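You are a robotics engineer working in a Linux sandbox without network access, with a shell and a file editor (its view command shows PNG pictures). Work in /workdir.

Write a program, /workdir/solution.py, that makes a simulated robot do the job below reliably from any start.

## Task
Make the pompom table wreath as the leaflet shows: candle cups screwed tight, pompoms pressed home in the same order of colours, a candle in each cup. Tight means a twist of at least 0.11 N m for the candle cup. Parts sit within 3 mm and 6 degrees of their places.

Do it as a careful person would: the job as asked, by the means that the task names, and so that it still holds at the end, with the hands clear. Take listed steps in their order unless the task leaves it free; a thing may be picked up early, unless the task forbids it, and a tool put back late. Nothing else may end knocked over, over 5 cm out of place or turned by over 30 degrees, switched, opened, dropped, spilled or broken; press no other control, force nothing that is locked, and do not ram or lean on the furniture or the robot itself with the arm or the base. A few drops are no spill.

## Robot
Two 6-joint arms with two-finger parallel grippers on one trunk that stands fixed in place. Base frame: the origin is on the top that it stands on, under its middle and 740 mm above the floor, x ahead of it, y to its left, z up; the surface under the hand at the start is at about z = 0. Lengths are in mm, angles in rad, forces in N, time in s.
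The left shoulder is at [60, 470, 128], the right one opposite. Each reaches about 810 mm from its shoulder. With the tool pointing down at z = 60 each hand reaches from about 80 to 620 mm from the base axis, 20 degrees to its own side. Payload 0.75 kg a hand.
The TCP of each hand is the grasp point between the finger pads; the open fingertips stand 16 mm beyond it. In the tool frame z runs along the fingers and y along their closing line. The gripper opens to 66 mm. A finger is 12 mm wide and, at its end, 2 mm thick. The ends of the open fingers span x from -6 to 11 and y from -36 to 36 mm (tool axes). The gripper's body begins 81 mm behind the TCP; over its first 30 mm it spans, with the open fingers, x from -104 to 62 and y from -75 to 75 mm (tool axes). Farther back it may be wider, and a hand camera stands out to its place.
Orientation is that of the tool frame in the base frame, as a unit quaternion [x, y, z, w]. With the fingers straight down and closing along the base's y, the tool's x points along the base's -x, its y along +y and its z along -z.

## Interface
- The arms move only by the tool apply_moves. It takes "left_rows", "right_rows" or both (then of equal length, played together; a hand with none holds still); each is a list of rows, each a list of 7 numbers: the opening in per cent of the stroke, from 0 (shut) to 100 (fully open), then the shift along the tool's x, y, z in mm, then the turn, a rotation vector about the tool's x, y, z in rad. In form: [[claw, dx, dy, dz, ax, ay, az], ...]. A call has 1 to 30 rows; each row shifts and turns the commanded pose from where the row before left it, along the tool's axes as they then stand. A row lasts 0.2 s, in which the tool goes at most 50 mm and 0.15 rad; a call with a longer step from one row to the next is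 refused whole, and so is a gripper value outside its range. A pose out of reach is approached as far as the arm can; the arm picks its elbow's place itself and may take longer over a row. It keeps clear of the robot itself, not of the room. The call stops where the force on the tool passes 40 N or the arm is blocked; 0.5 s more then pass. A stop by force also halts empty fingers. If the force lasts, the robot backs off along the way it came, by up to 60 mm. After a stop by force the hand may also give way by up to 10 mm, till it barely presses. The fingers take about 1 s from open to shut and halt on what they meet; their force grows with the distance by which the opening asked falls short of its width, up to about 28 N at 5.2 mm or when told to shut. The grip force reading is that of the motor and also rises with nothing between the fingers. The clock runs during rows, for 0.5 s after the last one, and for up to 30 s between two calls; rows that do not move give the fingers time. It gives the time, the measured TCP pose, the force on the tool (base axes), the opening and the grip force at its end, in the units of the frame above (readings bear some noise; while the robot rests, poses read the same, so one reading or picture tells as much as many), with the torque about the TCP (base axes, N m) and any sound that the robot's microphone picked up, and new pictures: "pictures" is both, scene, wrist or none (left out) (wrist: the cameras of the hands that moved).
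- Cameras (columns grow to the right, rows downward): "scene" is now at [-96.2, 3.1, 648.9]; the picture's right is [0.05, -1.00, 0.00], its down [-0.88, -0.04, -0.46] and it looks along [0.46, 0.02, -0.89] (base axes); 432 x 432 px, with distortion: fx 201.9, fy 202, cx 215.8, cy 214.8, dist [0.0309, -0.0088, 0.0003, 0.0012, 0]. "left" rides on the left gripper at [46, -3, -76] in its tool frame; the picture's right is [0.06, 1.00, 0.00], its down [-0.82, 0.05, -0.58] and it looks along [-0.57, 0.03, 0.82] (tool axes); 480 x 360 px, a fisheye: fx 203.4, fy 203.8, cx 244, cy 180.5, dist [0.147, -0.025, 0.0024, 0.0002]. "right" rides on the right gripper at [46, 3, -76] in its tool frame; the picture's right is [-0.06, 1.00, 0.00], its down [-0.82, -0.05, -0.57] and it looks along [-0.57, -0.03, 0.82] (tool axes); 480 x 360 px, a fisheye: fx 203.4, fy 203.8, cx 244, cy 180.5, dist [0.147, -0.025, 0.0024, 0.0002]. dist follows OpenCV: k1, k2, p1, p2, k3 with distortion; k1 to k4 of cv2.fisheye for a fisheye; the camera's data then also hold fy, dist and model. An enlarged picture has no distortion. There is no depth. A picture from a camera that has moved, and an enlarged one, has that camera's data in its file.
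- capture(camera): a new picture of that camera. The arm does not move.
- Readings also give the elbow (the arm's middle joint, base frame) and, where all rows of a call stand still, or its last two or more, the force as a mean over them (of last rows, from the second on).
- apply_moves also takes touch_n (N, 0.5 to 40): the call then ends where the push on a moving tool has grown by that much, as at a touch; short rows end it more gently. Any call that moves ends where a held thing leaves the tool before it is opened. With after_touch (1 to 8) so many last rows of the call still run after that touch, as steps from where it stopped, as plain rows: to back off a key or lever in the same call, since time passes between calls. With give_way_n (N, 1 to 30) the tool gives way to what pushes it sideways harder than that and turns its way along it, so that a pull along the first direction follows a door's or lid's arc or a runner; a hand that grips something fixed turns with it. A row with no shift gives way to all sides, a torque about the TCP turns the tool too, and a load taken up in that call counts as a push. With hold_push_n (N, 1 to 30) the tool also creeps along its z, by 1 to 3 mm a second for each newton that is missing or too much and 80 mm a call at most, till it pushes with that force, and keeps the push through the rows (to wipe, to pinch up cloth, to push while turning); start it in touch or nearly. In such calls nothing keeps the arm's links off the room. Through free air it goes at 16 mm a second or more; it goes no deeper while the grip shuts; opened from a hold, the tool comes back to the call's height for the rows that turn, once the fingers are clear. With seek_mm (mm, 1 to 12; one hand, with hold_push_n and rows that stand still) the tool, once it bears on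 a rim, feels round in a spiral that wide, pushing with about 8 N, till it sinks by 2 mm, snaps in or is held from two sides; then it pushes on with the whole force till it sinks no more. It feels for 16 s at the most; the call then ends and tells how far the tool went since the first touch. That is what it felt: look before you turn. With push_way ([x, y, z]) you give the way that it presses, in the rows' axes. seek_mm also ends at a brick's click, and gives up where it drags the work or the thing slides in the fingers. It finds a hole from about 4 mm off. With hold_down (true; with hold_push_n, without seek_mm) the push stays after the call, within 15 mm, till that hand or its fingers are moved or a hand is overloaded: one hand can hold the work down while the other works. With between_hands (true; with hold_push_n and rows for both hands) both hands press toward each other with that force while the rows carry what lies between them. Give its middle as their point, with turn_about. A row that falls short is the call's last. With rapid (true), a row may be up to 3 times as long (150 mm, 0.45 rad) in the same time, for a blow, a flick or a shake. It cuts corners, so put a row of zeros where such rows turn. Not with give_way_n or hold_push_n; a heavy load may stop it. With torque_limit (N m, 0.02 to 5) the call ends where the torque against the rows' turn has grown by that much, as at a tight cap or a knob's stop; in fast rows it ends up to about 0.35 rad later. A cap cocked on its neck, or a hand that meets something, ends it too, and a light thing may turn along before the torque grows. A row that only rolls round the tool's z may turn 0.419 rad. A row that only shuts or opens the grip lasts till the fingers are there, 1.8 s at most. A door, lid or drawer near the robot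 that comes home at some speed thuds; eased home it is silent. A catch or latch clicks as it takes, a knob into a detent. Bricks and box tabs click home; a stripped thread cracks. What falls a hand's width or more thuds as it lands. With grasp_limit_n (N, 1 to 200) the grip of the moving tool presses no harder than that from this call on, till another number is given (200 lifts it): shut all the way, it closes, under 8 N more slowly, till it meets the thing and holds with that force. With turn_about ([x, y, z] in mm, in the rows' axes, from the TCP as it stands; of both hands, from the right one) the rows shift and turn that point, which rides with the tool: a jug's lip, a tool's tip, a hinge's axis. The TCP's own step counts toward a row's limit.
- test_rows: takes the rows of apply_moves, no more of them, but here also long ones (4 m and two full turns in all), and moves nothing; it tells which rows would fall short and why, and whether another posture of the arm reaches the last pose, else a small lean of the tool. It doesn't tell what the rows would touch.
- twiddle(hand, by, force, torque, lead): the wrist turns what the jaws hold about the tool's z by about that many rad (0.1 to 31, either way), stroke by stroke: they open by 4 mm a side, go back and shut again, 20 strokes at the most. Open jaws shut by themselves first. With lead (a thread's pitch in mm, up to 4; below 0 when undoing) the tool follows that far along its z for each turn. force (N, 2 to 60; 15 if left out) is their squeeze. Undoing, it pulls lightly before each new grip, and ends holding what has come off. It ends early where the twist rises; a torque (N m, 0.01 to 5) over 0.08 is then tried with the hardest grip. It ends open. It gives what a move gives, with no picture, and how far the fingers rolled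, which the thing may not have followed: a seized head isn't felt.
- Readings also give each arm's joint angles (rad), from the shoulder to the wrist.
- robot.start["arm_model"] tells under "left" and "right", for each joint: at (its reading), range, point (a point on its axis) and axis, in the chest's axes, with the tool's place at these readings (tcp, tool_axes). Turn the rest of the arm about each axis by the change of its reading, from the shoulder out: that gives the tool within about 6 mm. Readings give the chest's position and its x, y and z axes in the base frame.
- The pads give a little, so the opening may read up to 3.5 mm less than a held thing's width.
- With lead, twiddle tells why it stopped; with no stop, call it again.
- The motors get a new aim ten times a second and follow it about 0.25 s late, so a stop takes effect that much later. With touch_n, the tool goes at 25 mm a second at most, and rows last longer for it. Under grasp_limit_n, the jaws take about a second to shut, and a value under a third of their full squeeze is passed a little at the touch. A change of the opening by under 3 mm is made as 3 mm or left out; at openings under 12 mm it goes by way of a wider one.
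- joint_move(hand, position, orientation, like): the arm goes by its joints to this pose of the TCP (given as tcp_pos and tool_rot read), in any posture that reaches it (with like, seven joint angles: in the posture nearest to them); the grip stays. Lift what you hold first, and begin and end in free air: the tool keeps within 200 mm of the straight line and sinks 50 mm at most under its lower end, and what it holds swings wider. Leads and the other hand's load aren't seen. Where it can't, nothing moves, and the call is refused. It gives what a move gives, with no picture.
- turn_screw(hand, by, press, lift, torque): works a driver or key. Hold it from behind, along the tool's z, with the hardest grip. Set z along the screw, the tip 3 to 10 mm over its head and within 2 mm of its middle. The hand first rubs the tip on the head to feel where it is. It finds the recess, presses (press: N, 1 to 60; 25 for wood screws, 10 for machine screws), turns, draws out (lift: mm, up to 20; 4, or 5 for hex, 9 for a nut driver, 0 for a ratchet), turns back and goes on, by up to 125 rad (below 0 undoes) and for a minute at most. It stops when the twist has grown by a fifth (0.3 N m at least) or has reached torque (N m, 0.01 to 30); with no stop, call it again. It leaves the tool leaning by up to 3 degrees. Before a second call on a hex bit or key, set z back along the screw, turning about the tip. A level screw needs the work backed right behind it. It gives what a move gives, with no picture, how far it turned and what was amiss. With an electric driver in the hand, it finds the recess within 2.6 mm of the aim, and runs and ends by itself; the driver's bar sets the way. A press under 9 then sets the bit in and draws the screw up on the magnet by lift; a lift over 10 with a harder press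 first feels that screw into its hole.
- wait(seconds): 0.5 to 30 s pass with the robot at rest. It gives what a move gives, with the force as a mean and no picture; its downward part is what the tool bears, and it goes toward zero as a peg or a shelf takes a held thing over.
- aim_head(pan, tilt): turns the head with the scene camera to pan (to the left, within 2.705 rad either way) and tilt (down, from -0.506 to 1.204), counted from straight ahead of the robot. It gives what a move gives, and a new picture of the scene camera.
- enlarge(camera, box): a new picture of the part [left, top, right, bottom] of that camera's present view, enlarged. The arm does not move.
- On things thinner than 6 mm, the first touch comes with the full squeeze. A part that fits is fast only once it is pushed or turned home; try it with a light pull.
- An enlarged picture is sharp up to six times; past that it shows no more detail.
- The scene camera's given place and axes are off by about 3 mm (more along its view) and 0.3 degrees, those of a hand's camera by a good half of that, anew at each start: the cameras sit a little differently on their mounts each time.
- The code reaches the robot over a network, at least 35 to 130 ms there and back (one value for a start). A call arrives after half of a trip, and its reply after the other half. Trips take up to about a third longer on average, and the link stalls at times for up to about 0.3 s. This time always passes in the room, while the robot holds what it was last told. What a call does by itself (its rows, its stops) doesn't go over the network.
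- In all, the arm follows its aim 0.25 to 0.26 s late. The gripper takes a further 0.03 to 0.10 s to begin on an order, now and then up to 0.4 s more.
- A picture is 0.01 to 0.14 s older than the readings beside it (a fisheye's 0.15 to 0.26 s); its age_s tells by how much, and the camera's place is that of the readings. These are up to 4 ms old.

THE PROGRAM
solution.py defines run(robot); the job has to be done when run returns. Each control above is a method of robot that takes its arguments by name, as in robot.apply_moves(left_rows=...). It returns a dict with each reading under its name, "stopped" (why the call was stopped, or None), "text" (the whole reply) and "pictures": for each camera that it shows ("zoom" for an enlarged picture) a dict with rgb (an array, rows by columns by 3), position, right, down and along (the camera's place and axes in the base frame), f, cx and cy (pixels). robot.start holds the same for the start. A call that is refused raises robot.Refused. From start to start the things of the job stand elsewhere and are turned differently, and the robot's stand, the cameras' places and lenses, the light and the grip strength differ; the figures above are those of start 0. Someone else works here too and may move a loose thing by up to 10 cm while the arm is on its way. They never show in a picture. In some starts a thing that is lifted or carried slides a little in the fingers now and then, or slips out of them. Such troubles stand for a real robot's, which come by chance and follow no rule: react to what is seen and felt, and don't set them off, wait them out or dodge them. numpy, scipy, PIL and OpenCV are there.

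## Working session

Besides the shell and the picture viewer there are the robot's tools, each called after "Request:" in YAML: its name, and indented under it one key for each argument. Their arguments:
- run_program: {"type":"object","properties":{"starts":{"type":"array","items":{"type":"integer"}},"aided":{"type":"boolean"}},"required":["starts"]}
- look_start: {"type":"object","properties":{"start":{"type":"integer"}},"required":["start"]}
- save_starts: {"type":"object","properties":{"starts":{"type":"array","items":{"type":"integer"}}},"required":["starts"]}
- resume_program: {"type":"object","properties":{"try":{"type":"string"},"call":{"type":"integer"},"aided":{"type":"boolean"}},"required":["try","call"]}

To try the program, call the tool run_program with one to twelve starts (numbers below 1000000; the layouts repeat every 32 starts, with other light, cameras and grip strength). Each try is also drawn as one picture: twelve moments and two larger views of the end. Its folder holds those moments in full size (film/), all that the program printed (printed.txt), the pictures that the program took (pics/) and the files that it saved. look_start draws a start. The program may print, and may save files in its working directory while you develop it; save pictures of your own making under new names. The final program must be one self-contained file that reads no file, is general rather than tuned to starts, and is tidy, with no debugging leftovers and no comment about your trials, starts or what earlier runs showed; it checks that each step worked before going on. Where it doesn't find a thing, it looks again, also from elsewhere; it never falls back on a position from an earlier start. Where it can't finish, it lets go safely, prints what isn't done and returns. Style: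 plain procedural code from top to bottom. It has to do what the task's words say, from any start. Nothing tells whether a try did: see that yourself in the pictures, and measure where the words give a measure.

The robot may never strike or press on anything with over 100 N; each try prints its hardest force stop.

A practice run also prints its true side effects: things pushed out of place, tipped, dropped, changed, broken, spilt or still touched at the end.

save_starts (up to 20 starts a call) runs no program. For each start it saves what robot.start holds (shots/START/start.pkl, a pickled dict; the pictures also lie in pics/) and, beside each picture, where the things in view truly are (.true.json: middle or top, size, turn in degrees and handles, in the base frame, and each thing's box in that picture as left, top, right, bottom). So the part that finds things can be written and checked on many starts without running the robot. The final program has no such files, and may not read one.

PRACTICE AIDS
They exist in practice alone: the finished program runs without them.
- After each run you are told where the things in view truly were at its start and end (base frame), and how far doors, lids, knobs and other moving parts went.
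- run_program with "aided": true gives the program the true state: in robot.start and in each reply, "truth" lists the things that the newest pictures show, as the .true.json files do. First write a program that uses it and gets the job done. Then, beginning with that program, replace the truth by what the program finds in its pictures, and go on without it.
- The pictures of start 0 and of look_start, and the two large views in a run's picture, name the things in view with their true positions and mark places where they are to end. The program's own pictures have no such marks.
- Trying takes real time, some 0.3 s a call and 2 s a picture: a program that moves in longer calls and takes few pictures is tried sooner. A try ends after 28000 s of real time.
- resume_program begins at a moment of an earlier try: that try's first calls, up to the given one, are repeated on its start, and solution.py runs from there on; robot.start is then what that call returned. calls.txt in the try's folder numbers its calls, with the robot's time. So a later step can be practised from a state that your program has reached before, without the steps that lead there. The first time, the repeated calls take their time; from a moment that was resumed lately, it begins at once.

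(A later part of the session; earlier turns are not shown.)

Request:
run_program:
  starts: [2019,2020,2021,2022,2023,2024,2025,2026,2027,2028,2029,2030]

```text
start 2019: the program ran to its end; ended at 1353 s after 828 calls; force stops 0; side effects: none; picture: runs/032_start2019/film.png
truly, at the start (base frame, mm): battery candle middle [294.0, 335.0, 72.0], turned -90.0 degrees; battery candle middle [394.0, 335.0, 72.0], turned -90.0 degrees; battery candle middle [294.0, -395.0, 72.0], turned -90.0 degrees; battery candle middle [394.0, -395.0, 72.0], turned -90.0 degrees; candle cup middle [451.0, 328.0, 25.0], turned 106.0 degrees; candle cup middle [514.0, 147.0, 25.0], turned -124.0 degrees; candle cup middle [504.0, -235.0, 25.0], turned -90.0 degrees; candle cup middle [533.0, -330.0, 25.0], turned 142.0 degrees; wreath pompom middle [526.0, 288.0, 31.0], turned -137.0 degrees; wreath pompom middle [262.0, -445.0, 31.0], turned 1.0 degrees; wreath pompom middle [228.0, 153.0, 30.0], turned 19.0 degrees; wreath pompom middle [344.0, -235.0, 42.0], turned -90.0 degrees; wreath pompom middle [419.0, 175.0, 42.0], turned -90.0 degrees; wreath pompom middle [338.0, -348.0, 35.0], turned 166.0 degrees; wreath pompom middle [419.0, 250.0, 42.0], turned -90.0 degrees; wreath pompom middle [233.0, -238.0, 30.0], turned -35.0 degrees
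truly, at the end (base frame, mm): battery candle middle [289.0, 57.0, 105.0], turned -91.0 degrees; battery candle middle [456.0, 67.0, 105.0], turned -100.0 degrees; battery candle middle [465.0, -100.0, 105.0], turned 48.0 degrees; battery candle middle [298.0, -109.0, 105.0], turned -51.0 degrees; candle cup middle [289.0, 58.0, 47.0], turned 71.0 degrees; candle cup middle [456.0, 67.0, 47.0], turned -123.0 degrees; candle cup middle [465.0, -100.0, 47.0], turned -61.0 degrees; candle cup middle [298.0, -109.0, 47.0], turned 179.0 degrees; wreath pompom middle [416.0, 90.0, 46.0], turned 144.0 degrees; wreath pompom middle [488.0, -60.0, 46.0], turned -138.0 degrees; wreath pompom middle [266.0, 18.0, 46.0], turned 172.0 degrees; wreath pompom middle [338.0, -133.0, 46.0], turned -78.0 degrees; wreath pompom middle [371.0, 97.0, 46.0], turned -18.0 degrees; wreath pompom middle [383.0, -139.0, 46.0], turned 33.0 degrees; wreath pompom middle [259.0, -28.0, 46.0], turned 150.0 degrees; wreath pompom middle [495.0, -15.0, 46.0], turned -88.0 degrees
Taking stock again: the place for the red part isn't where it was
The wreath is done.

start 2020: the program ran to its end; ended at 1489 s after 941 calls; force stops 0; side effects: none; picture: runs/032_start2020/film.png
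truly, at the start (base frame, mm): battery candle middle [294.0, 385.0, 72.0], turned -90.0 degrees; battery candle middle [394.0, 385.0, 72.0], turned -90.0 degrees; battery candle middle [294.0, -345.0, 72.0], turned -90.0 degrees; battery candle middle [394.0, -345.0, 72.0], turned -90.0 degrees; candle cup middle [527.0, 332.0, 25.0], turned 66.0 degrees; candle cup middle [509.0, 234.0, 25.0], turned -47.0 degrees; candle cup middle [485.0, -194.0, 25.0], turned -58.0 degrees; wreath pompom middle [479.0, 407.0, 30.0], turned 84.0 degrees; wreath pompom middle [269.0, -260.0, 42.0], turned -90.0 degrees; wreath pompom middle [269.0, 225.0, 42.0], turned -90.0 degrees; wreath pompom middle [344.0, -185.0, 42.0], turned -90.0 degrees; wreath pompom middle [419.0, 225.0, 42.0], turned -90.0 degrees; wreath pompom middle [280.0, -402.0, 30.0], turned -148.0 degrees; wreath pompom middle [362.0, 523.0, 18.0], turned 171.0 degrees; wreath pompom middle [206.0, -143.0, 30.0], turned 126.0 degrees; wreath pompom middle [455.0, -399.0, 30.0], turned -130.0 degrees
truly, at the end (base frame, mm): battery candle middle [299.0, 104.0, 105.0], turned -174.0 degrees; battery candle middle [466.0, 105.0, 105.0], turned -104.0 degrees; battery candle middle [466.0, -62.0, 105.0], turned -114.0 degrees; battery candle middle [299.0, -63.0, 105.0], turned -44.0 degrees; candle cup middle [299.0, 104.0, 47.0], turned -177.0 degrees; candle cup middle [466.0, 104.0, 47.0], turned -47.0 degrees; candle cup middle [299.0, -63.0, 47.0], turned -35.0 degrees; candle cup middle [466.0, -63.0, 47.0], turned -106.0 degrees; wreath pompom middle [274.0, 66.0, 46.0], turned 0.0 degrees; wreath pompom middle [492.0, -24.0, 46.0], turned -9.0 degrees; wreath pompom middle [428.0, 130.0, 46.0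], turned -2.0 degrees; wreath pompom middle [338.0, -88.0, 46.0], turned -83.0 degrees; wreath pompom middle [265.0, 20.0, 46.0], turned 148.0 degrees; wreath pompom middle [501.0, 21.0, 46.0], turned 43.0 degrees; wreath pompom middle [382.0, 139.0, 46.0], turned 25.0 degrees; wreath pompom middle [383.0, -97.0, 46.0], turned -87.0 degrees
Taking stock again: the red part didn't go home
Taking stock again: the hand is blocked
The wreath is done.

start 2021: the program ran to its end; ended at 1440 s after 895 calls; force stops 0; side effects: none; picture: runs/032_start2021/film.png
truly, at the start (base frame, mm): battery candle middle [294.0, 385.0, 72.0], turned -90.0 degrees; battery candle middle [394.0, 385.0, 72.0], turned -90.0 degrees; battery candle middle [294.0, -345.0, 72.0], turned -90.0 degrees; battery candle middle [394.0, -345.0, 72.0], turned -90.0 degrees; candle cup middle [474.0, 438.0, 25.0], turned -1.0 degrees; candle cup middle [483.0, 204.0, 25.0], turned -102.0 degrees; candle cup middle [504.0, -185.0, 25.0], turned -90.0 degrees; candle cup middle [505.0, -370.0, 25.0], turned -23.0 degrees; wreath pompom middle [527.0, 281.0, 31.0], turned -173.0 degrees; wreath pompom middle [261.0, -413.0, 31.0], turned -45.0 degrees; wreath pompom middle [269.0, 225.0, 42.0], turned -90.0 degrees; wreath pompom middle [344.0, -185.0, 42.0], turned -90.0 degrees; wreath pompom middle [419.0, 225.0, 42.0], turned -90.0 degrees; wreath pompom middle [437.0, -488.0, 18.0], turned 147.0 degrees; wreath pompom middle [439.0, 354.0, 30.0], turned 169.0 degrees; wreath pompom middle [269.0, -185.0, 42.0], turned -90.0 degrees
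truly, at the end (base frame, mm): battery candle middle [299.0, 104.0, 105.0], turned -165.0 degrees; battery candle middle [466.0, 104.0, 105.0], turned -107.0 degrees; battery candle middle [467.0, -63.0, 105.0], turned -114.0 degrees; battery candle middle [300.0, -63.0, 105.0], turned -42.0 degrees; candle cup middle [299.0, 104.0, 47.0], turned -47.0 degrees; candle cup middle [466.0, 104.0, 47.0], turned -94.0 degrees; candle cup middle [467.0, -63.0, 47.0], turned -36.0 degrees; candle cup middle [300.0, -63.0, 47.0], turned 22.0 degrees; wreath pompom middle [274.0, 65.0, 46.0], turned 4.0 degrees; wreath pompom middle [492.0, -24.0, 46.0], turned -152.0 degrees; wreath pompom middle [428.0, 130.0, 46.0], turned 0.0 degrees; wreath pompom middle [338.0, -89.0, 46.0], turned -108.0 degrees; wreath pompom middle [383.0, 138.0, 46.0], turned -24.0 degrees; wreath pompom middle [384.0, -98.0, 46.0], turned 46.0 degrees; wreath pompom middle [501.0, 21.0, 46.0], turned 54.0 degrees; wreath pompom middle [265.0, 20.0, 46.0], turned -3.0 degrees
The wreath is done.

start 2022: the program ran to its end; ended at 1481 s after 912 calls; force stops 0; side effects: none; picture: runs/032_start2022/film.png
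truly, at the start (base frame, mm): battery candle middle [294.0, 385.0, 72.0], turned -90.0 degrees; battery candle middle [394.0, 385.0, 72.0], turned -90.0 degrees; battery candle middle [294.0, -345.0, 72.0], turned -90.0 degrees; battery candle middle [394.0, -345.0, 72.0], turned -90.0 degrees; candle cup middle [464.0, 396.0, 25.0], turned -105.0 degrees; candle cup middle [504.0, 225.0, 25.0], turned -90.0 degrees; candle cup middle [504.0, -185.0, 25.0], turned -90.0 degrees; candle cup middle [537.0, -289.0, 25.0], turned 152.0 degrees; wreath pompom middle [356.0, 332.0, 39.0], turned -34.0 degrees; wreath pompom middle [398.0, -406.0, 30.0], turned 66.0 degrees; wreath pompom middle [222.0, 210.0, 30.0], turned -73.0 degrees; wreath pompom middle [344.0, -185.0, 42.0], turned -90.0 degrees; wreath pompom middle [419.0, 225.0, 42.0], turned -90.0 degrees; wreath pompom middle [482.0, -353.0, 30.0], turned -11.0 degrees; wreath pompom middle [239.0, 380.0, 30.0], turned -18.0 degrees; wreath pompom middle [269.0, -185.0, 42.0], turned -90.0 degrees
truly, at the end (base frame, mm): battery candle middle [299.0, 106.0, 105.0], turned -173.0 degrees; battery candle middle [466.0, 106.0, 105.0], turned -99.0 degrees; battery candle middle [466.0, -61.0, 105.0], turned -121.0 degrees; battery candle middle [300.0, -61.0, 105.0], turned -35.0 degrees; candle cup middle [466.0, 107.0, 47.0], turned -128.0 degrees; candle cup middle [299.0, 106.0, 47.0], turned 16.0 degrees; candle cup middle [466.0, -60.0, 47.0], turned -67.0 degrees; candle cup middle [300.0, -61.0, 47.0], turned -170.0 degrees; wreath pompom middle [273.0, 67.0, 46.0], turned 137.0 degrees; wreath pompom middle [492.0, -22.0, 46.0], turned -130.0 degrees; wreath pompom middle [427.0, 132.0, 46.0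], turned 176.0 degrees; wreath pompom middle [338.0, -87.0, 46.0], turned -71.0 degrees; wreath pompom middle [382.0, 141.0, 46.0], turned -107.0 degrees; wreath pompom middle [265.0, 22.0, 46.0], turned -153.0 degrees; wreath pompom middle [501.0, 23.0, 46.0], turned 50.0 degrees; wreath pompom middle [383.0, -95.0, 46.0], turned 164.0 degrees
Taking stock again: the cup part isn't where it was seen
The wreath is done.

start 2023: the program ran to its end; ended at 1267 s after 794 calls; force stops 0; side effects: none; picture: runs/032_start2023/film.png
truly, at the start (base frame, mm): battery candle middle [294.0, 385.0, 72.0], turned -90.0 degrees; battery candle middle [394.0, 385.0, 72.0], turned -90.0 degrees; battery candle middle [294.0, -345.0, 72.0], turned -90.0 degrees; battery candle middle [394.0, -345.0, 72.0], turned -90.0 degrees; candle cup middle [476.0, 281.0, 25.0], turned 83.0 degrees; candle cup middle [504.0, 225.0, 25.0], turned -90.0 degrees; candle cup middle [497.0, -173.0, 25.0], turned 139.0 degrees; candle cup middle [553.0, -277.0, 25.0], turned 119.0 degrees; wreath pompom middle [501.0, 386.0, 30.0], turned 11.0 degrees; wreath pompom middle [269.0, -260.0, 42.0], turned -90.0 degrees; wreath pompom middle [174.0, 195.0, 18.0], turned -166.0 degrees; wreath pompom middle [344.0, -185.0, 42.0], turned -90.0 degrees; wreath pompom middle [419.0, 225.0, 42.0], turned -90.0 degrees; wreath pompom middle [480.0, -271.0, 30.0], turned 105.0 degrees; wreath pompom middle [409.0, 457.0, 30.0], turned -53.0 degrees; wreath pompom middle [221.0, -196.0, 30.0], turned 47.0 degrees
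truly, at the end (base frame, mm): battery candle middle [302.0, 111.0, 105.0], turned -173.0 degrees; battery candle middle [469.0, 102.0, 105.0], turned -96.0 degrees; battery candle middle [460.0, -64.0, 105.0], turned 39.0 degrees; battery candle middle [294.0, -56.0, 105.0], turned -53.0 degrees; candle cup middle [469.0, 102.0, 47.0], turned 78.0 degrees; candle cup middle [302.0, 111.0, 47.0], turned -122.0 degrees; candle cup middle [294.0, -56.0, 47.0], turned 160.0 degrees; candle cup middle [460.0, -64.0, 47.0], turned 162.0 degrees; wreath pompom middle [432.0, 130.0, 46.0], turned 146.0 degrees; wreath pompom middle [488.0, -27.0, 46.0], turned -10.0 degrees; wreath pompom middle [275.0, 74.0, 46.0], turned 110.0 degrees; wreath pompom middle [331.0, -83.0, 46.0], turned -95.0 degrees; wreath pompom middle [263.0, 29.0, 46.0], turned 156.0 degrees; wreath pompom middle [375.0, -95.0, 46.0], turned -83.0 degrees; wreath pompom middle [387.0, 141.0, 46.0], turned 162.0 degrees; wreath pompom middle [499.0, 17.0, 46.0], turned -121.0 degrees
The wreath is done.

start 2024: the program ran to its end; ended at 1519 s after 884 calls; force stops 0; side effects: none; picture: runs/032_start2024/film.png
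truly, at the start (base frame, mm): battery candle middle [294.0, 385.0, 72.0], turned -90.0 degrees; battery candle middle [394.0, 385.0, 72.0], turned -90.0 degrees; battery candle middle [294.0, -345.0, 72.0], turned -90.0 degrees; battery candle middle [394.0, -345.0, 72.0], turned -90.0 degrees; candle cup middle [353.0, 457.0, 25.0], turned 172.0 degrees; candle cup middle [504.0, 225.0, 25.0], turned -90.0 degrees; candle cup middle [504.0, -185.0, 25.0], turned -90.0 degrees; candle cup middle [561.0, -229.0, 25.0], turned 51.0 degrees; wreath pompom middle [358.0, 332.0, 35.0], turned 132.0 degrees; wreath pompom middle [403.0, -406.0, 31.0], turned 51.0 degrees; wreath pompom middle [269.0, 225.0, 42.0], turned -90.0 degrees; wreath pompom middle [344.0, -185.0, 42.0], turned -90.0 degrees; wreath pompom middle [407.0, 189.0, 31.0], turned 158.0 degrees; wreath pompom middle [444.0, -338.0, 27.0], turned -60.0 degrees; wreath pompom middle [232.0, 444.0, 31.0], turned 39.0 degrees; wreath pompom middle [269.0, -185.0, 42.0], turned -90.0 degrees
truly, at the end (base frame, mm): battery candle middle [298.0, 103.0, 105.0], turned -91.0 degrees; battery candle middle [465.0, 104.0, 105.0], turned -107.0 degrees; battery candle middle [466.0, -63.0, 105.0], turned 23.0 degrees; battery candle middle [299.0, -63.0, 105.0], turned -42.0 degrees; candle cup middle [466.0, -63.0, 47.0], turned 147.0 degrees; candle cup middle [465.0, 104.0, 47.0], turned -97.0 degrees; candle cup middle [298.0, 103.0, 47.0], turned -23.0 degrees; candle cup middle [299.0, -64.0, 47.0], turned 88.0 degrees; wreath pompom middle [273.0, 65.0, 46.0], turned 29.0 degrees; wreath pompom middle [491.0, -25.0, 46.0], turned -117.0 degrees; wreath pompom middle [427.0, 129.0, 46.0], turned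 -101.0 degrees; wreath pompom middle [337.0, -89.0, 46.0], turned -96.0 degrees; wreath pompom middle [382.0, 138.0, 46.0], turned -139.0 degrees; wreath pompom middle [264.0, 20.0, 46.0], turned 30.0 degrees; wreath pompom middle [500.0, 20.0, 46.0], turned 40.0 degrees; wreath pompom middle [382.0, -98.0, 46.0], turned -100.0 degrees
Taking stock again: the red part isn't where it was seen
The wreath is done.

start 2025: the program ran to its end; ended at 723 s after 637 calls; force stops 0; side effects: none; picture: runs/032_start2025/film.png
truly, at the start (base frame, mm): battery candle middle [294.0, 385.0, 72.0], turned -90.0 degrees; battery candle middle [394.0, 385.0, 72.0], turned -90.0 degrees; battery candle middle [294.0, -345.0, 72.0], turned -90.0 degrees; battery candle middle [394.0, -345.0, 72.0], turned -90.0 degrees; candle cup middle [464.0, 432.0, 25.0], turned 93.0 degrees; candle cup middle [518.0, 209.0, 25.0], turned 37.0 degrees; candle cup middle [492.0, -160.0, 25.0], turned 142.0 degrees; candle cup middle [540.0, -239.0, 25.0], turned -5.0 degrees; wreath pompom middle [219.0, 434.0, 30.0], turned -105.0 degrees; wreath pompom middle [226.0, -386.0, 31.0], turned -177.0 degrees; wreath pompom middle [269.0, 225.0, 42.0], turned -90.0 degrees; wreath pompom middle [344.0, -185.0, 42.0], turned -90.0 degrees; wreath pompom middle [419.0, 225.0, 42.0], turned -90.0 degrees; wreath pompom middle [461.0, -208.0, 34.0], turned 54.0 degrees; wreath pompom middle [271.0, 328.0, 39.0], turned -82.0 degrees; wreath pompom middle [269.0, -185.0, 42.0], turned -90.0 degrees
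truly, at the end (base frame, mm): battery candle middle [294.0, 385.0, 72.0], turned -90.0 degrees; battery candle middle [394.0, 385.0, 72.0], turned -90.0 degrees; battery candle middle [294.0, -345.0, 72.0], turned -90.0 degrees; battery candle middle [394.0, -345.0, 72.0], turned -90.0 degrees; candle cup middle [466.0, 105.0, 47.0], turned 71.0 degrees; candle cup middle [299.0, 105.0, 47.0], turned 19.0 degrees; candle cup middle [146.0, -156.0, 16.0], turned 87.0 degrees; candle cup middle [147.0, -158.0, 47.0], turned -52.0 degrees; wreath pompom middle [130.0, 197.0, 18.0], turned -70.0 degrees; wreath pompom middle [226.0, -386.0, 31.0], turned -177.0 degrees; wreath pompom middle [269.0, 225.0, 42.0], turned -90.0 degrees; wreath pompom middle [344.0, -185.0, 42.0], turned -90.0 degrees; wreath pompom middle [419.0, 225.0, 42.0], turned -90.0 degrees; wreath pompom middle [461.0, -208.0, 34.0], turned 56.0 degrees; wreath pompom middle [271.0, 328.0, 39.0], turned -82.0 degrees; wreath pompom middle [269.0, -185.0, 42.0], turned -90.0 degrees
Taking stock again: stopped in row 6 (right hand): the held thing left the tool; the commanded pose is now the measured one
Taking stock again: the cup part isn't where it was seen
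Taking stock again: the cup part isn't where it was seen
Taking stock again: the cup part can't be gripped where it lies
Taking stock again: the cup part isn't where it was seen
Taking stock again: the grip missed the cup part
Taking stock again: the cup part isn't where it was seen
Taking stock again: the grip missed the cup part
Taking stock again: the grip missed the cup part
Taking stock again: the grip missed the cup part
Not done: cup at place 10, cup at place 14, green at place 3, green at place 7, green at place 11, green at place 15, red at place 12, red at place 4, red at place 8, red at place 0, silver at place 1, silver at place 5, silver at place 9, silver at place 13, candle at place 2, candle at place 6, candle at place 10, candle at place 14

start 2026: the program ran to its end; ended at 1386 s after 884 calls; force stops 0; side effects: none; picture: runs/032_start2026/film.png
truly, at the start (base frame, mm): battery candle middle [294.0, 385.0, 72.0], turned -90.0 degrees; battery candle middle [394.0, 385.0, 72.0], turned -90.0 degrees; battery candle middle [294.0, -345.0, 72.0], turned -90.0 degrees; battery candle middle [394.0, -345.0, 72.0], turned -90.0 degrees; candle cup middle [532.0, 317.0, 25.0], turned 123.0 degrees; candle cup middle [504.0, 225.0, 25.0], turned -90.0 degrees; candle cup middle [481.0, -157.0, 25.0], turned 14.0 degrees; candle cup middle [551.0, -295.0, 25.0], turned 47.0 degrees; wreath pompom middle [348.0, 460.0, 31.0], turned 152.0 degrees; wreath pompom middle [323.0, -528.0, 22.0], turned 68.0 degrees; wreath pompom middle [60.0, 175.0, 18.0], turned -105.0 degrees; wreath pompom middle [344.0, -185.0, 42.0], turned -90.0 degrees; wreath pompom middle [419.0, 225.0, 42.0], turned -90.0 degrees; wreath pompom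 middle [303.0, -402.0, 31.0], turned 15.0 degrees; wreath pompom middle [429.0, 346.0, 30.0], turned 68.0 degrees; wreath pompom middle [164.0, -164.0, 18.0], turned 177.0 degrees
truly, at the end (base frame, mm): battery candle middle [300.0, 104.0, 105.0], turned -96.0 degrees; battery candle middle [467.0, 103.0, 105.0], turned -105.0 degrees; battery candle middle [466.0, -63.0, 105.0], turned -113.0 degrees; battery candle middle [299.0, -62.0, 105.0], turned -53.0 degrees; candle cup middle [300.0, 104.0, 47.0], turned 147.0 degrees; candle cup middle [467.0, 103.0, 47.0], turned -90.0 degrees; candle cup middle [466.0, -64.0, 47.0], turned 19.0 degrees; candle cup middle [299.0, -63.0, 47.0], turned 85.0 degrees; wreath pompom middle [274.0, 66.0, 46.0], turned 100.0 degrees; wreath pompom middle [492.0, -26.0, 46.0], turned -160.0 degrees; wreath pompom middle [429.0, 129.0, 46.0], turned 56.0 degrees; wreath pompom middle [337.0, -89.0, 46.0], turned -78.0 degrees; wreath pompom middle [384.0, 138.0, 46.0], turned -24.0 degrees; wreath pompom middle [265.0, 21.0, 46.0], turned -113.0 degrees; wreath pompom middle [501.0, 19.0, 46.0], turned 66.0 degrees; wreath pompom middle [382.0, -98.0, 46.0], turned 116.0 degrees
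Taking stock again: stopped in row 4 (left hand): the held thing left the tool; the commanded pose is now the measured one
Taking stock again: stopped in row 8 (left hand): the held thing left the tool; the commanded pose is now the measured one
The wreath is done.

start 2027: the program ran to its end; ended at 1438 s after 873 calls; force stops 0; side effects: none; picture: runs/032_start2027/film.png
truly, at the start (base frame, mm): battery candle middle [294.0, 385.0, 72.0], turned -90.0 degrees; battery candle middle [394.0, 385.0, 72.0], turned -90.0 degrees; battery candle middle [294.0, -345.0, 72.0], turned -90.0 degrees; battery candle middle [394.0, -345.0, 72.0], turned -90.0 degrees; candle cup middle [539.0, 393.0, 25.0], turned 131.0 degrees; candle cup middle [496.0, 234.0, 25.0], turned -135.0 degrees; candle cup middle [504.0, -185.0, 25.0], turned -90.0 degrees; candle cup middle [513.0, -245.0, 25.0], turned -90.0 degrees; wreath pompom middle [236.0, 428.0, 31.0], turned -82.0 degrees; wreath pompom middle [239.0, -408.0, 31.0], turned 154.0 degrees; wreath pompom middle [269.0, 225.0, 42.0], turned -91.0 degrees; wreath pompom middle [344.0, -185.0, 42.0], turned -90.0 degrees; wreath pompom middle [419.0, 225.0, 42.0], turned -90.0 degrees; wreath pompom middle [237.0, -304.0, 31.0], turned 136.0 degrees; wreath pompom middle [399.0, 523.0, 22.0], turned 120.0 degrees; wreath pompom middle [269.0, -185.0, 42.0], turned -90.0 degrees
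truly, at the end (base frame, mm): battery candle middle [298.0, 104.0, 105.0], turned -166.0 degrees; battery candle middle [465.0, 104.0, 105.0], turned -115.0 degrees; battery candle middle [465.0, -63.0, 105.0], turned -121.0 degrees; battery candle middle [298.0, -63.0, 105.0], turned -44.0 degrees; candle cup middle [298.0, 104.0, 47.0], turned -108.0 degrees; candle cup middle [465.0, 104.0, 47.0], turned -135.0 degrees; candle cup middle [298.0, -63.0, 47.0], turned -60.0 degrees; candle cup middle [465.0, -63.0, 47.0], turned -17.0 degrees; wreath pompom middle [491.0, -24.0, 46.0], turned 138.0 degrees; wreath pompom middle [337.0, -88.0, 46.0], turned -105.0 degrees; wreath pompom middle [427.0, 130.0, 46.0], turned -100.0 degrees; wreath pompom middle [272.0, 66.0, 46.0], turned -84.0 degrees; wreath pompom middle [381.0, 139.0, 46.0], turned -107.0 degrees; wreath pompom middle [500.0, 21.0, 46.0], turned -97.0 degrees; wreath pompom middle [264.0, 21.0, 46.0], turned -106.0 degrees; wreath pompom middle [382.0, -97.0, 46.0], turned 169.0 degrees
The wreath is done.

start 2028: the program ran to its end; ended at 1726 s after 1046 calls; force stops 0; side effects: none; picture: runs/032_start2028/film.png
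truly, at the start (base frame, mm): battery candle middle [294.0, 435.0, 72.0], turned -90.0 degrees; battery candle middle [394.0, 435.0, 72.0], turned -90.0 degrees; battery candle middle [294.0, -295.0, 72.0], turned -90.0 degrees; battery candle middle [394.0, -295.0, 72.0], turned -90.0 degrees; candle cup middle [364.0, 506.0, 25.0], turned -172.0 degrees; candle cup middle [504.0, 275.0, 25.0], turned -90.0 degrees; candle cup middle [496.0, -120.0, 25.0], turned -180.0 degrees; candle cup middle [516.0, -272.0, 25.0], turned 130.0 degrees; wreath pompom middle [456.0, 434.0, 30.0], turned 102.0 degrees; wreath pompom middle [344.0, -359.0, 30.0], turned -145.0 degrees; wreath pompom middle [228.0, 286.0, 30.0], turned -121.0 degrees; wreath pompom middle [344.0, -135.0, 42.0], turned -90.0 degrees; wreath pompom middle [419.0, 275.0, 42.0], turned -90.0 degrees; wreath pompom middle [456.0, -341.0, 30.0], turned 62.0 degrees; wreath pompom middle [232.0, 415.0, 30.0], turned -62.0 degrees; wreath pompom middle [269.0, -135.0, 42.0], turned -90.0 degrees
truly, at the end (base frame, mm): battery candle middle [301.0, 146.0, 105.0], turned 171.0 degrees; battery candle middle [466.0, 126.0, 105.0], turned -107.0 degrees; battery candle middle [446.0, -40.0, 105.0], turned -96.0 degrees; battery candle middle [281.0, -19.0, 105.0], turned -55.0 degrees; candle cup middle [301.0, 146.0, 47.0], turned 105.0 degrees; candle cup middle [467.0, 126.0, 47.0], turned -91.0 degrees; candle cup middle [446.0, -40.0, 47.0], turned 175.0 degrees; candle cup middle [281.0, -19.0, 47.0], turned 142.0 degrees; wreath pompom middle [432.0, 156.0, 46.0], turned 59.0 degrees; wreath pompom middle [476.0, -5.0, 46.0], turned -160.0 degrees; wreath pompom middle [271.0, 111.0, 46.0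], turned 57.0 degrees; wreath pompom middle [316.0, -50.0, 46.0], turned -95.0 degrees; wreath pompom middle [388.0, 170.0, 46.0], turned -11.0 degrees; wreath pompom middle [257.0, 68.0, 46.0], turned 177.0 degrees; wreath pompom middle [491.0, 39.0, 46.0], turned 114.0 degrees; wreath pompom middle [359.0, -64.0, 46.0], turned -58.0 degrees
Taking stock again: the green part didn't go home
Taking stock again: the grip missed the red part
The wreath is done.

start 2029: the program ran to its end; ended at 1339 s after 864 calls; force stops 0; side effects: none; picture: runs/032_start2029/film.png
truly, at the start (base frame, mm): battery candle middle [294.0, 335.0, 72.0], turned -90.0 degrees; battery candle middle [394.0, 335.0, 72.0], turned -90.0 degrees; battery candle middle [294.0, -395.0, 72.0], turned -90.0 degrees; battery candle middle [394.0, -395.0, 72.0], turned -90.0 degrees; candle cup middle [449.0, 382.0, 25.0], turned -56.0 degrees; candle cup middle [474.0, 167.0, 25.0], turned 82.0 degrees; candle cup middle [479.0, -242.0, 25.0], turned 101.0 degrees; candle cup middle [518.0, -405.0, 25.0], turned 112.0 degrees; wreath pompom middle [220.0, 348.0, 31.0], turned 151.0 degrees; wreath pompom middle [269.0, -310.0, 42.0], turned -90.0 degrees; wreath pompom middle [211.0, 154.0, 31.0], turned -103.0 degrees; wreath pompom middle [344.0, -235.0, 42.0], turned -90.0 degrees; wreath pompom middle [419.0, 175.0, 42.0], turned -90.0 degrees; wreath pompom middle [419.0, -310.0, 42.0], turned -90.0 degrees; wreath pompom middle [450.0, 309.0, 31.0], turned 92.0 degrees; wreath pompom middle [225.0, -229.0, 30.0], turned 9.0 degrees
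truly, at the end (base frame, mm): battery candle middle [298.0, 55.0, 105.0], turned -141.0 degrees; battery candle middle [465.0, 54.0, 105.0], turned -112.0 degrees; battery candle middle [464.0, -113.0, 105.0], turned 52.0 degrees; battery candle middle [297.0, -112.0, 105.0], turned -52.0 degrees; candle cup middle [465.0, 54.0, 47.0], turned -101.0 degrees; candle cup middle [298.0, 54.0, 47.0], turned 62.0 degrees; candle cup middle [464.0, -113.0, 47.0], turned 116.0 degrees; candle cup middle [297.0, -112.0, 47.0], turned 158.0 degrees; wreath pompom middle [272.0, 16.0, 46.0], turned -8.0 degrees; wreath pompom middle [490.0, -75.0, 46.0], turned 18.0 degrees; wreath pompom middle [427.0, 79.0, 46.0], turned 175.0 degrees; wreath pompom middle [335.0, -138.0, 46.0], turned -99.0 degrees; wreath pompom middle [382.0, 89.0, 46.0], turned -20.0 degrees; wreath pompom middle [381.0, -147.0, 46.0], turned -31.0 degrees; wreath pompom middle [499.0, -30.0, 46.0], turned -61.0 degrees; wreath pompom middle [263.0, -29.0, 46.0], turned -117.0 degrees
Taking stock again: the red part didn't go home
Taking stock again: the place for the red part isn't where it was
The wreath is done.

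start 2030: the program ran to its end; ended at 1469 s after 907 calls; force stops 0; side effects: none; picture: runs/032_start2030/film.png
truly, at the start (base frame, mm): battery candle middle [294.0, 385.0, 72.0], turned -90.0 degrees; battery candle middle [394.0, 385.0, 72.0], turned -90.0 degrees; battery candle middle [294.0, -345.0, 72.0], turned -90.0 degrees; battery candle middle [394.0, -345.0, 72.0], turned -90.0 degrees; candle cup middle [471.0, 381.0, 25.0], turned 129.0 degrees; candle cup middle [504.0, 225.0, 25.0], turned -90.0 degrees; candle cup middle [475.0, -188.0, 25.0], turned 69.0 degrees; candle cup middle [520.0, -301.0, 25.0], turned -27.0 degrees; wreath pompom middle [226.0, 357.0, 31.0], turned -11.0 degrees; wreath pompom middle [368.0, -518.0, 18.0], turned 49.0 degrees; wreath pompom middle [206.0, 204.0, 31.0], turned -119.0 degrees; wreath pompom middle [344.0, -185.0, 42.0], turned -90.0 degrees; wreath pompom middle [460.0, 229.0, 33.0], turned -3.0 degrees; wreath pompom middle [459.0, -342.0, 31.0], turned 37.0 degrees; wreath pompom middle [490.0, 284.0, 31.0], turned -74.0 degrees; wreath pompom middle [233.0, -193.0, 30.0], turned -95.0 degrees
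truly, at the end (base frame, mm): battery candle middle [297.0, 103.0, 105.0], turned 179.0 degrees; battery candle middle [464.0, 104.0, 105.0], turned -102.0 degrees; battery candle middle [465.0, -63.0, 105.0], turned 46.0 degrees; battery candle middle [298.0, -64.0, 105.0], turned -42.0 degrees; candle cup middle [464.0, 104.0, 47.0], turned 110.0 degrees; candle cup middle [297.0, 103.0, 47.0], turned -120.0 degrees; candle cup middle [465.0, -63.0, 47.0], turned 70.0 degrees; candle cup middle [298.0, -64.0, 47.0], turned 16.0 degrees; wreath pompom middle [272.0, 65.0, 46.0], turned 168.0 degrees; wreath pompom middle [491.0, -24.0, 46.0], turned 67.0 degrees; wreath pompom middle [426.0, 129.0, 46.0], turned -164.0 degrees; wreath pompom middle [337.0, -89.0, 46.0], turned -97.0 degrees; wreath pompom middle [499.0, 21.0, 46.0], turned 121.0 degrees; wreath pompom middle [382.0, -98.0, 46.0], turned 130.0 degrees; wreath pompom middle [381.0, 138.0, 46.0], turned 131.0 degrees; wreath pompom middle [263.0, 19.0, 46.0], turned 59.0 degrees
Taking stock again: the red part didn't go home
The wreath is done.
```

```bash
cd /workdir && ls && ls runs | tail -20 && cmp solution.py final_v4.py && echo same && cut -c1-220 runs/032_start2025/printed.txt | head -60
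```

```text
cviews.pkl
dev
final_v1.py
final_v2.py
final_v3.py
final_v4.py
fric.pkl
la.pkl
lb.pkl
loads.pkl
mk.sh
pics
runs
shots
solution.py
src
src_old1
src_old2
src_old3
src_old4
src_old5
src_old6
src_old7
src_old8
start0
t1.py
t10.py
t11.py
t2.py
t3.py
t4.py
t5.py
t6.py
t7.py
t8.py
t9.py
t_list.py
v
029_start1029
030_start1029
031_start1027
031_start1028
031_start1029
031_start1031
031_start35
031_start67
032_start2019
032_start2020
032_start2021
032_start2022
032_start2023
032_start2024
032_start2025
032_start2026
032_start2027
032_start2028
032_start2029
032_start2030
same
Taking stock again: stopped in row 6 (right hand): the held thing left the tool; the commanded pose is now the measured one
Taking stock again: the cup part isn't where it was seen
Taking stock again: the cup part isn't where it was seen
Taking stock again: the cup part can't be gripped where it lies
Taking stock again: the cup part isn't where it was seen
Taking stock again: the grip missed the cup part
Taking stock again: the cup part isn't where it was seen
Taking stock again: the grip missed the cup part
Taking stock again: the grip missed the cup part
Taking stock again: the grip missed the cup part
Not done: cup at place 10, cup at place 14, green at place 3, green at place 7, green at place 11, green at place 15, red at place 12, red at place 4, red at place 8, red at place 0, silver at place 1, silver at place 5,
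```

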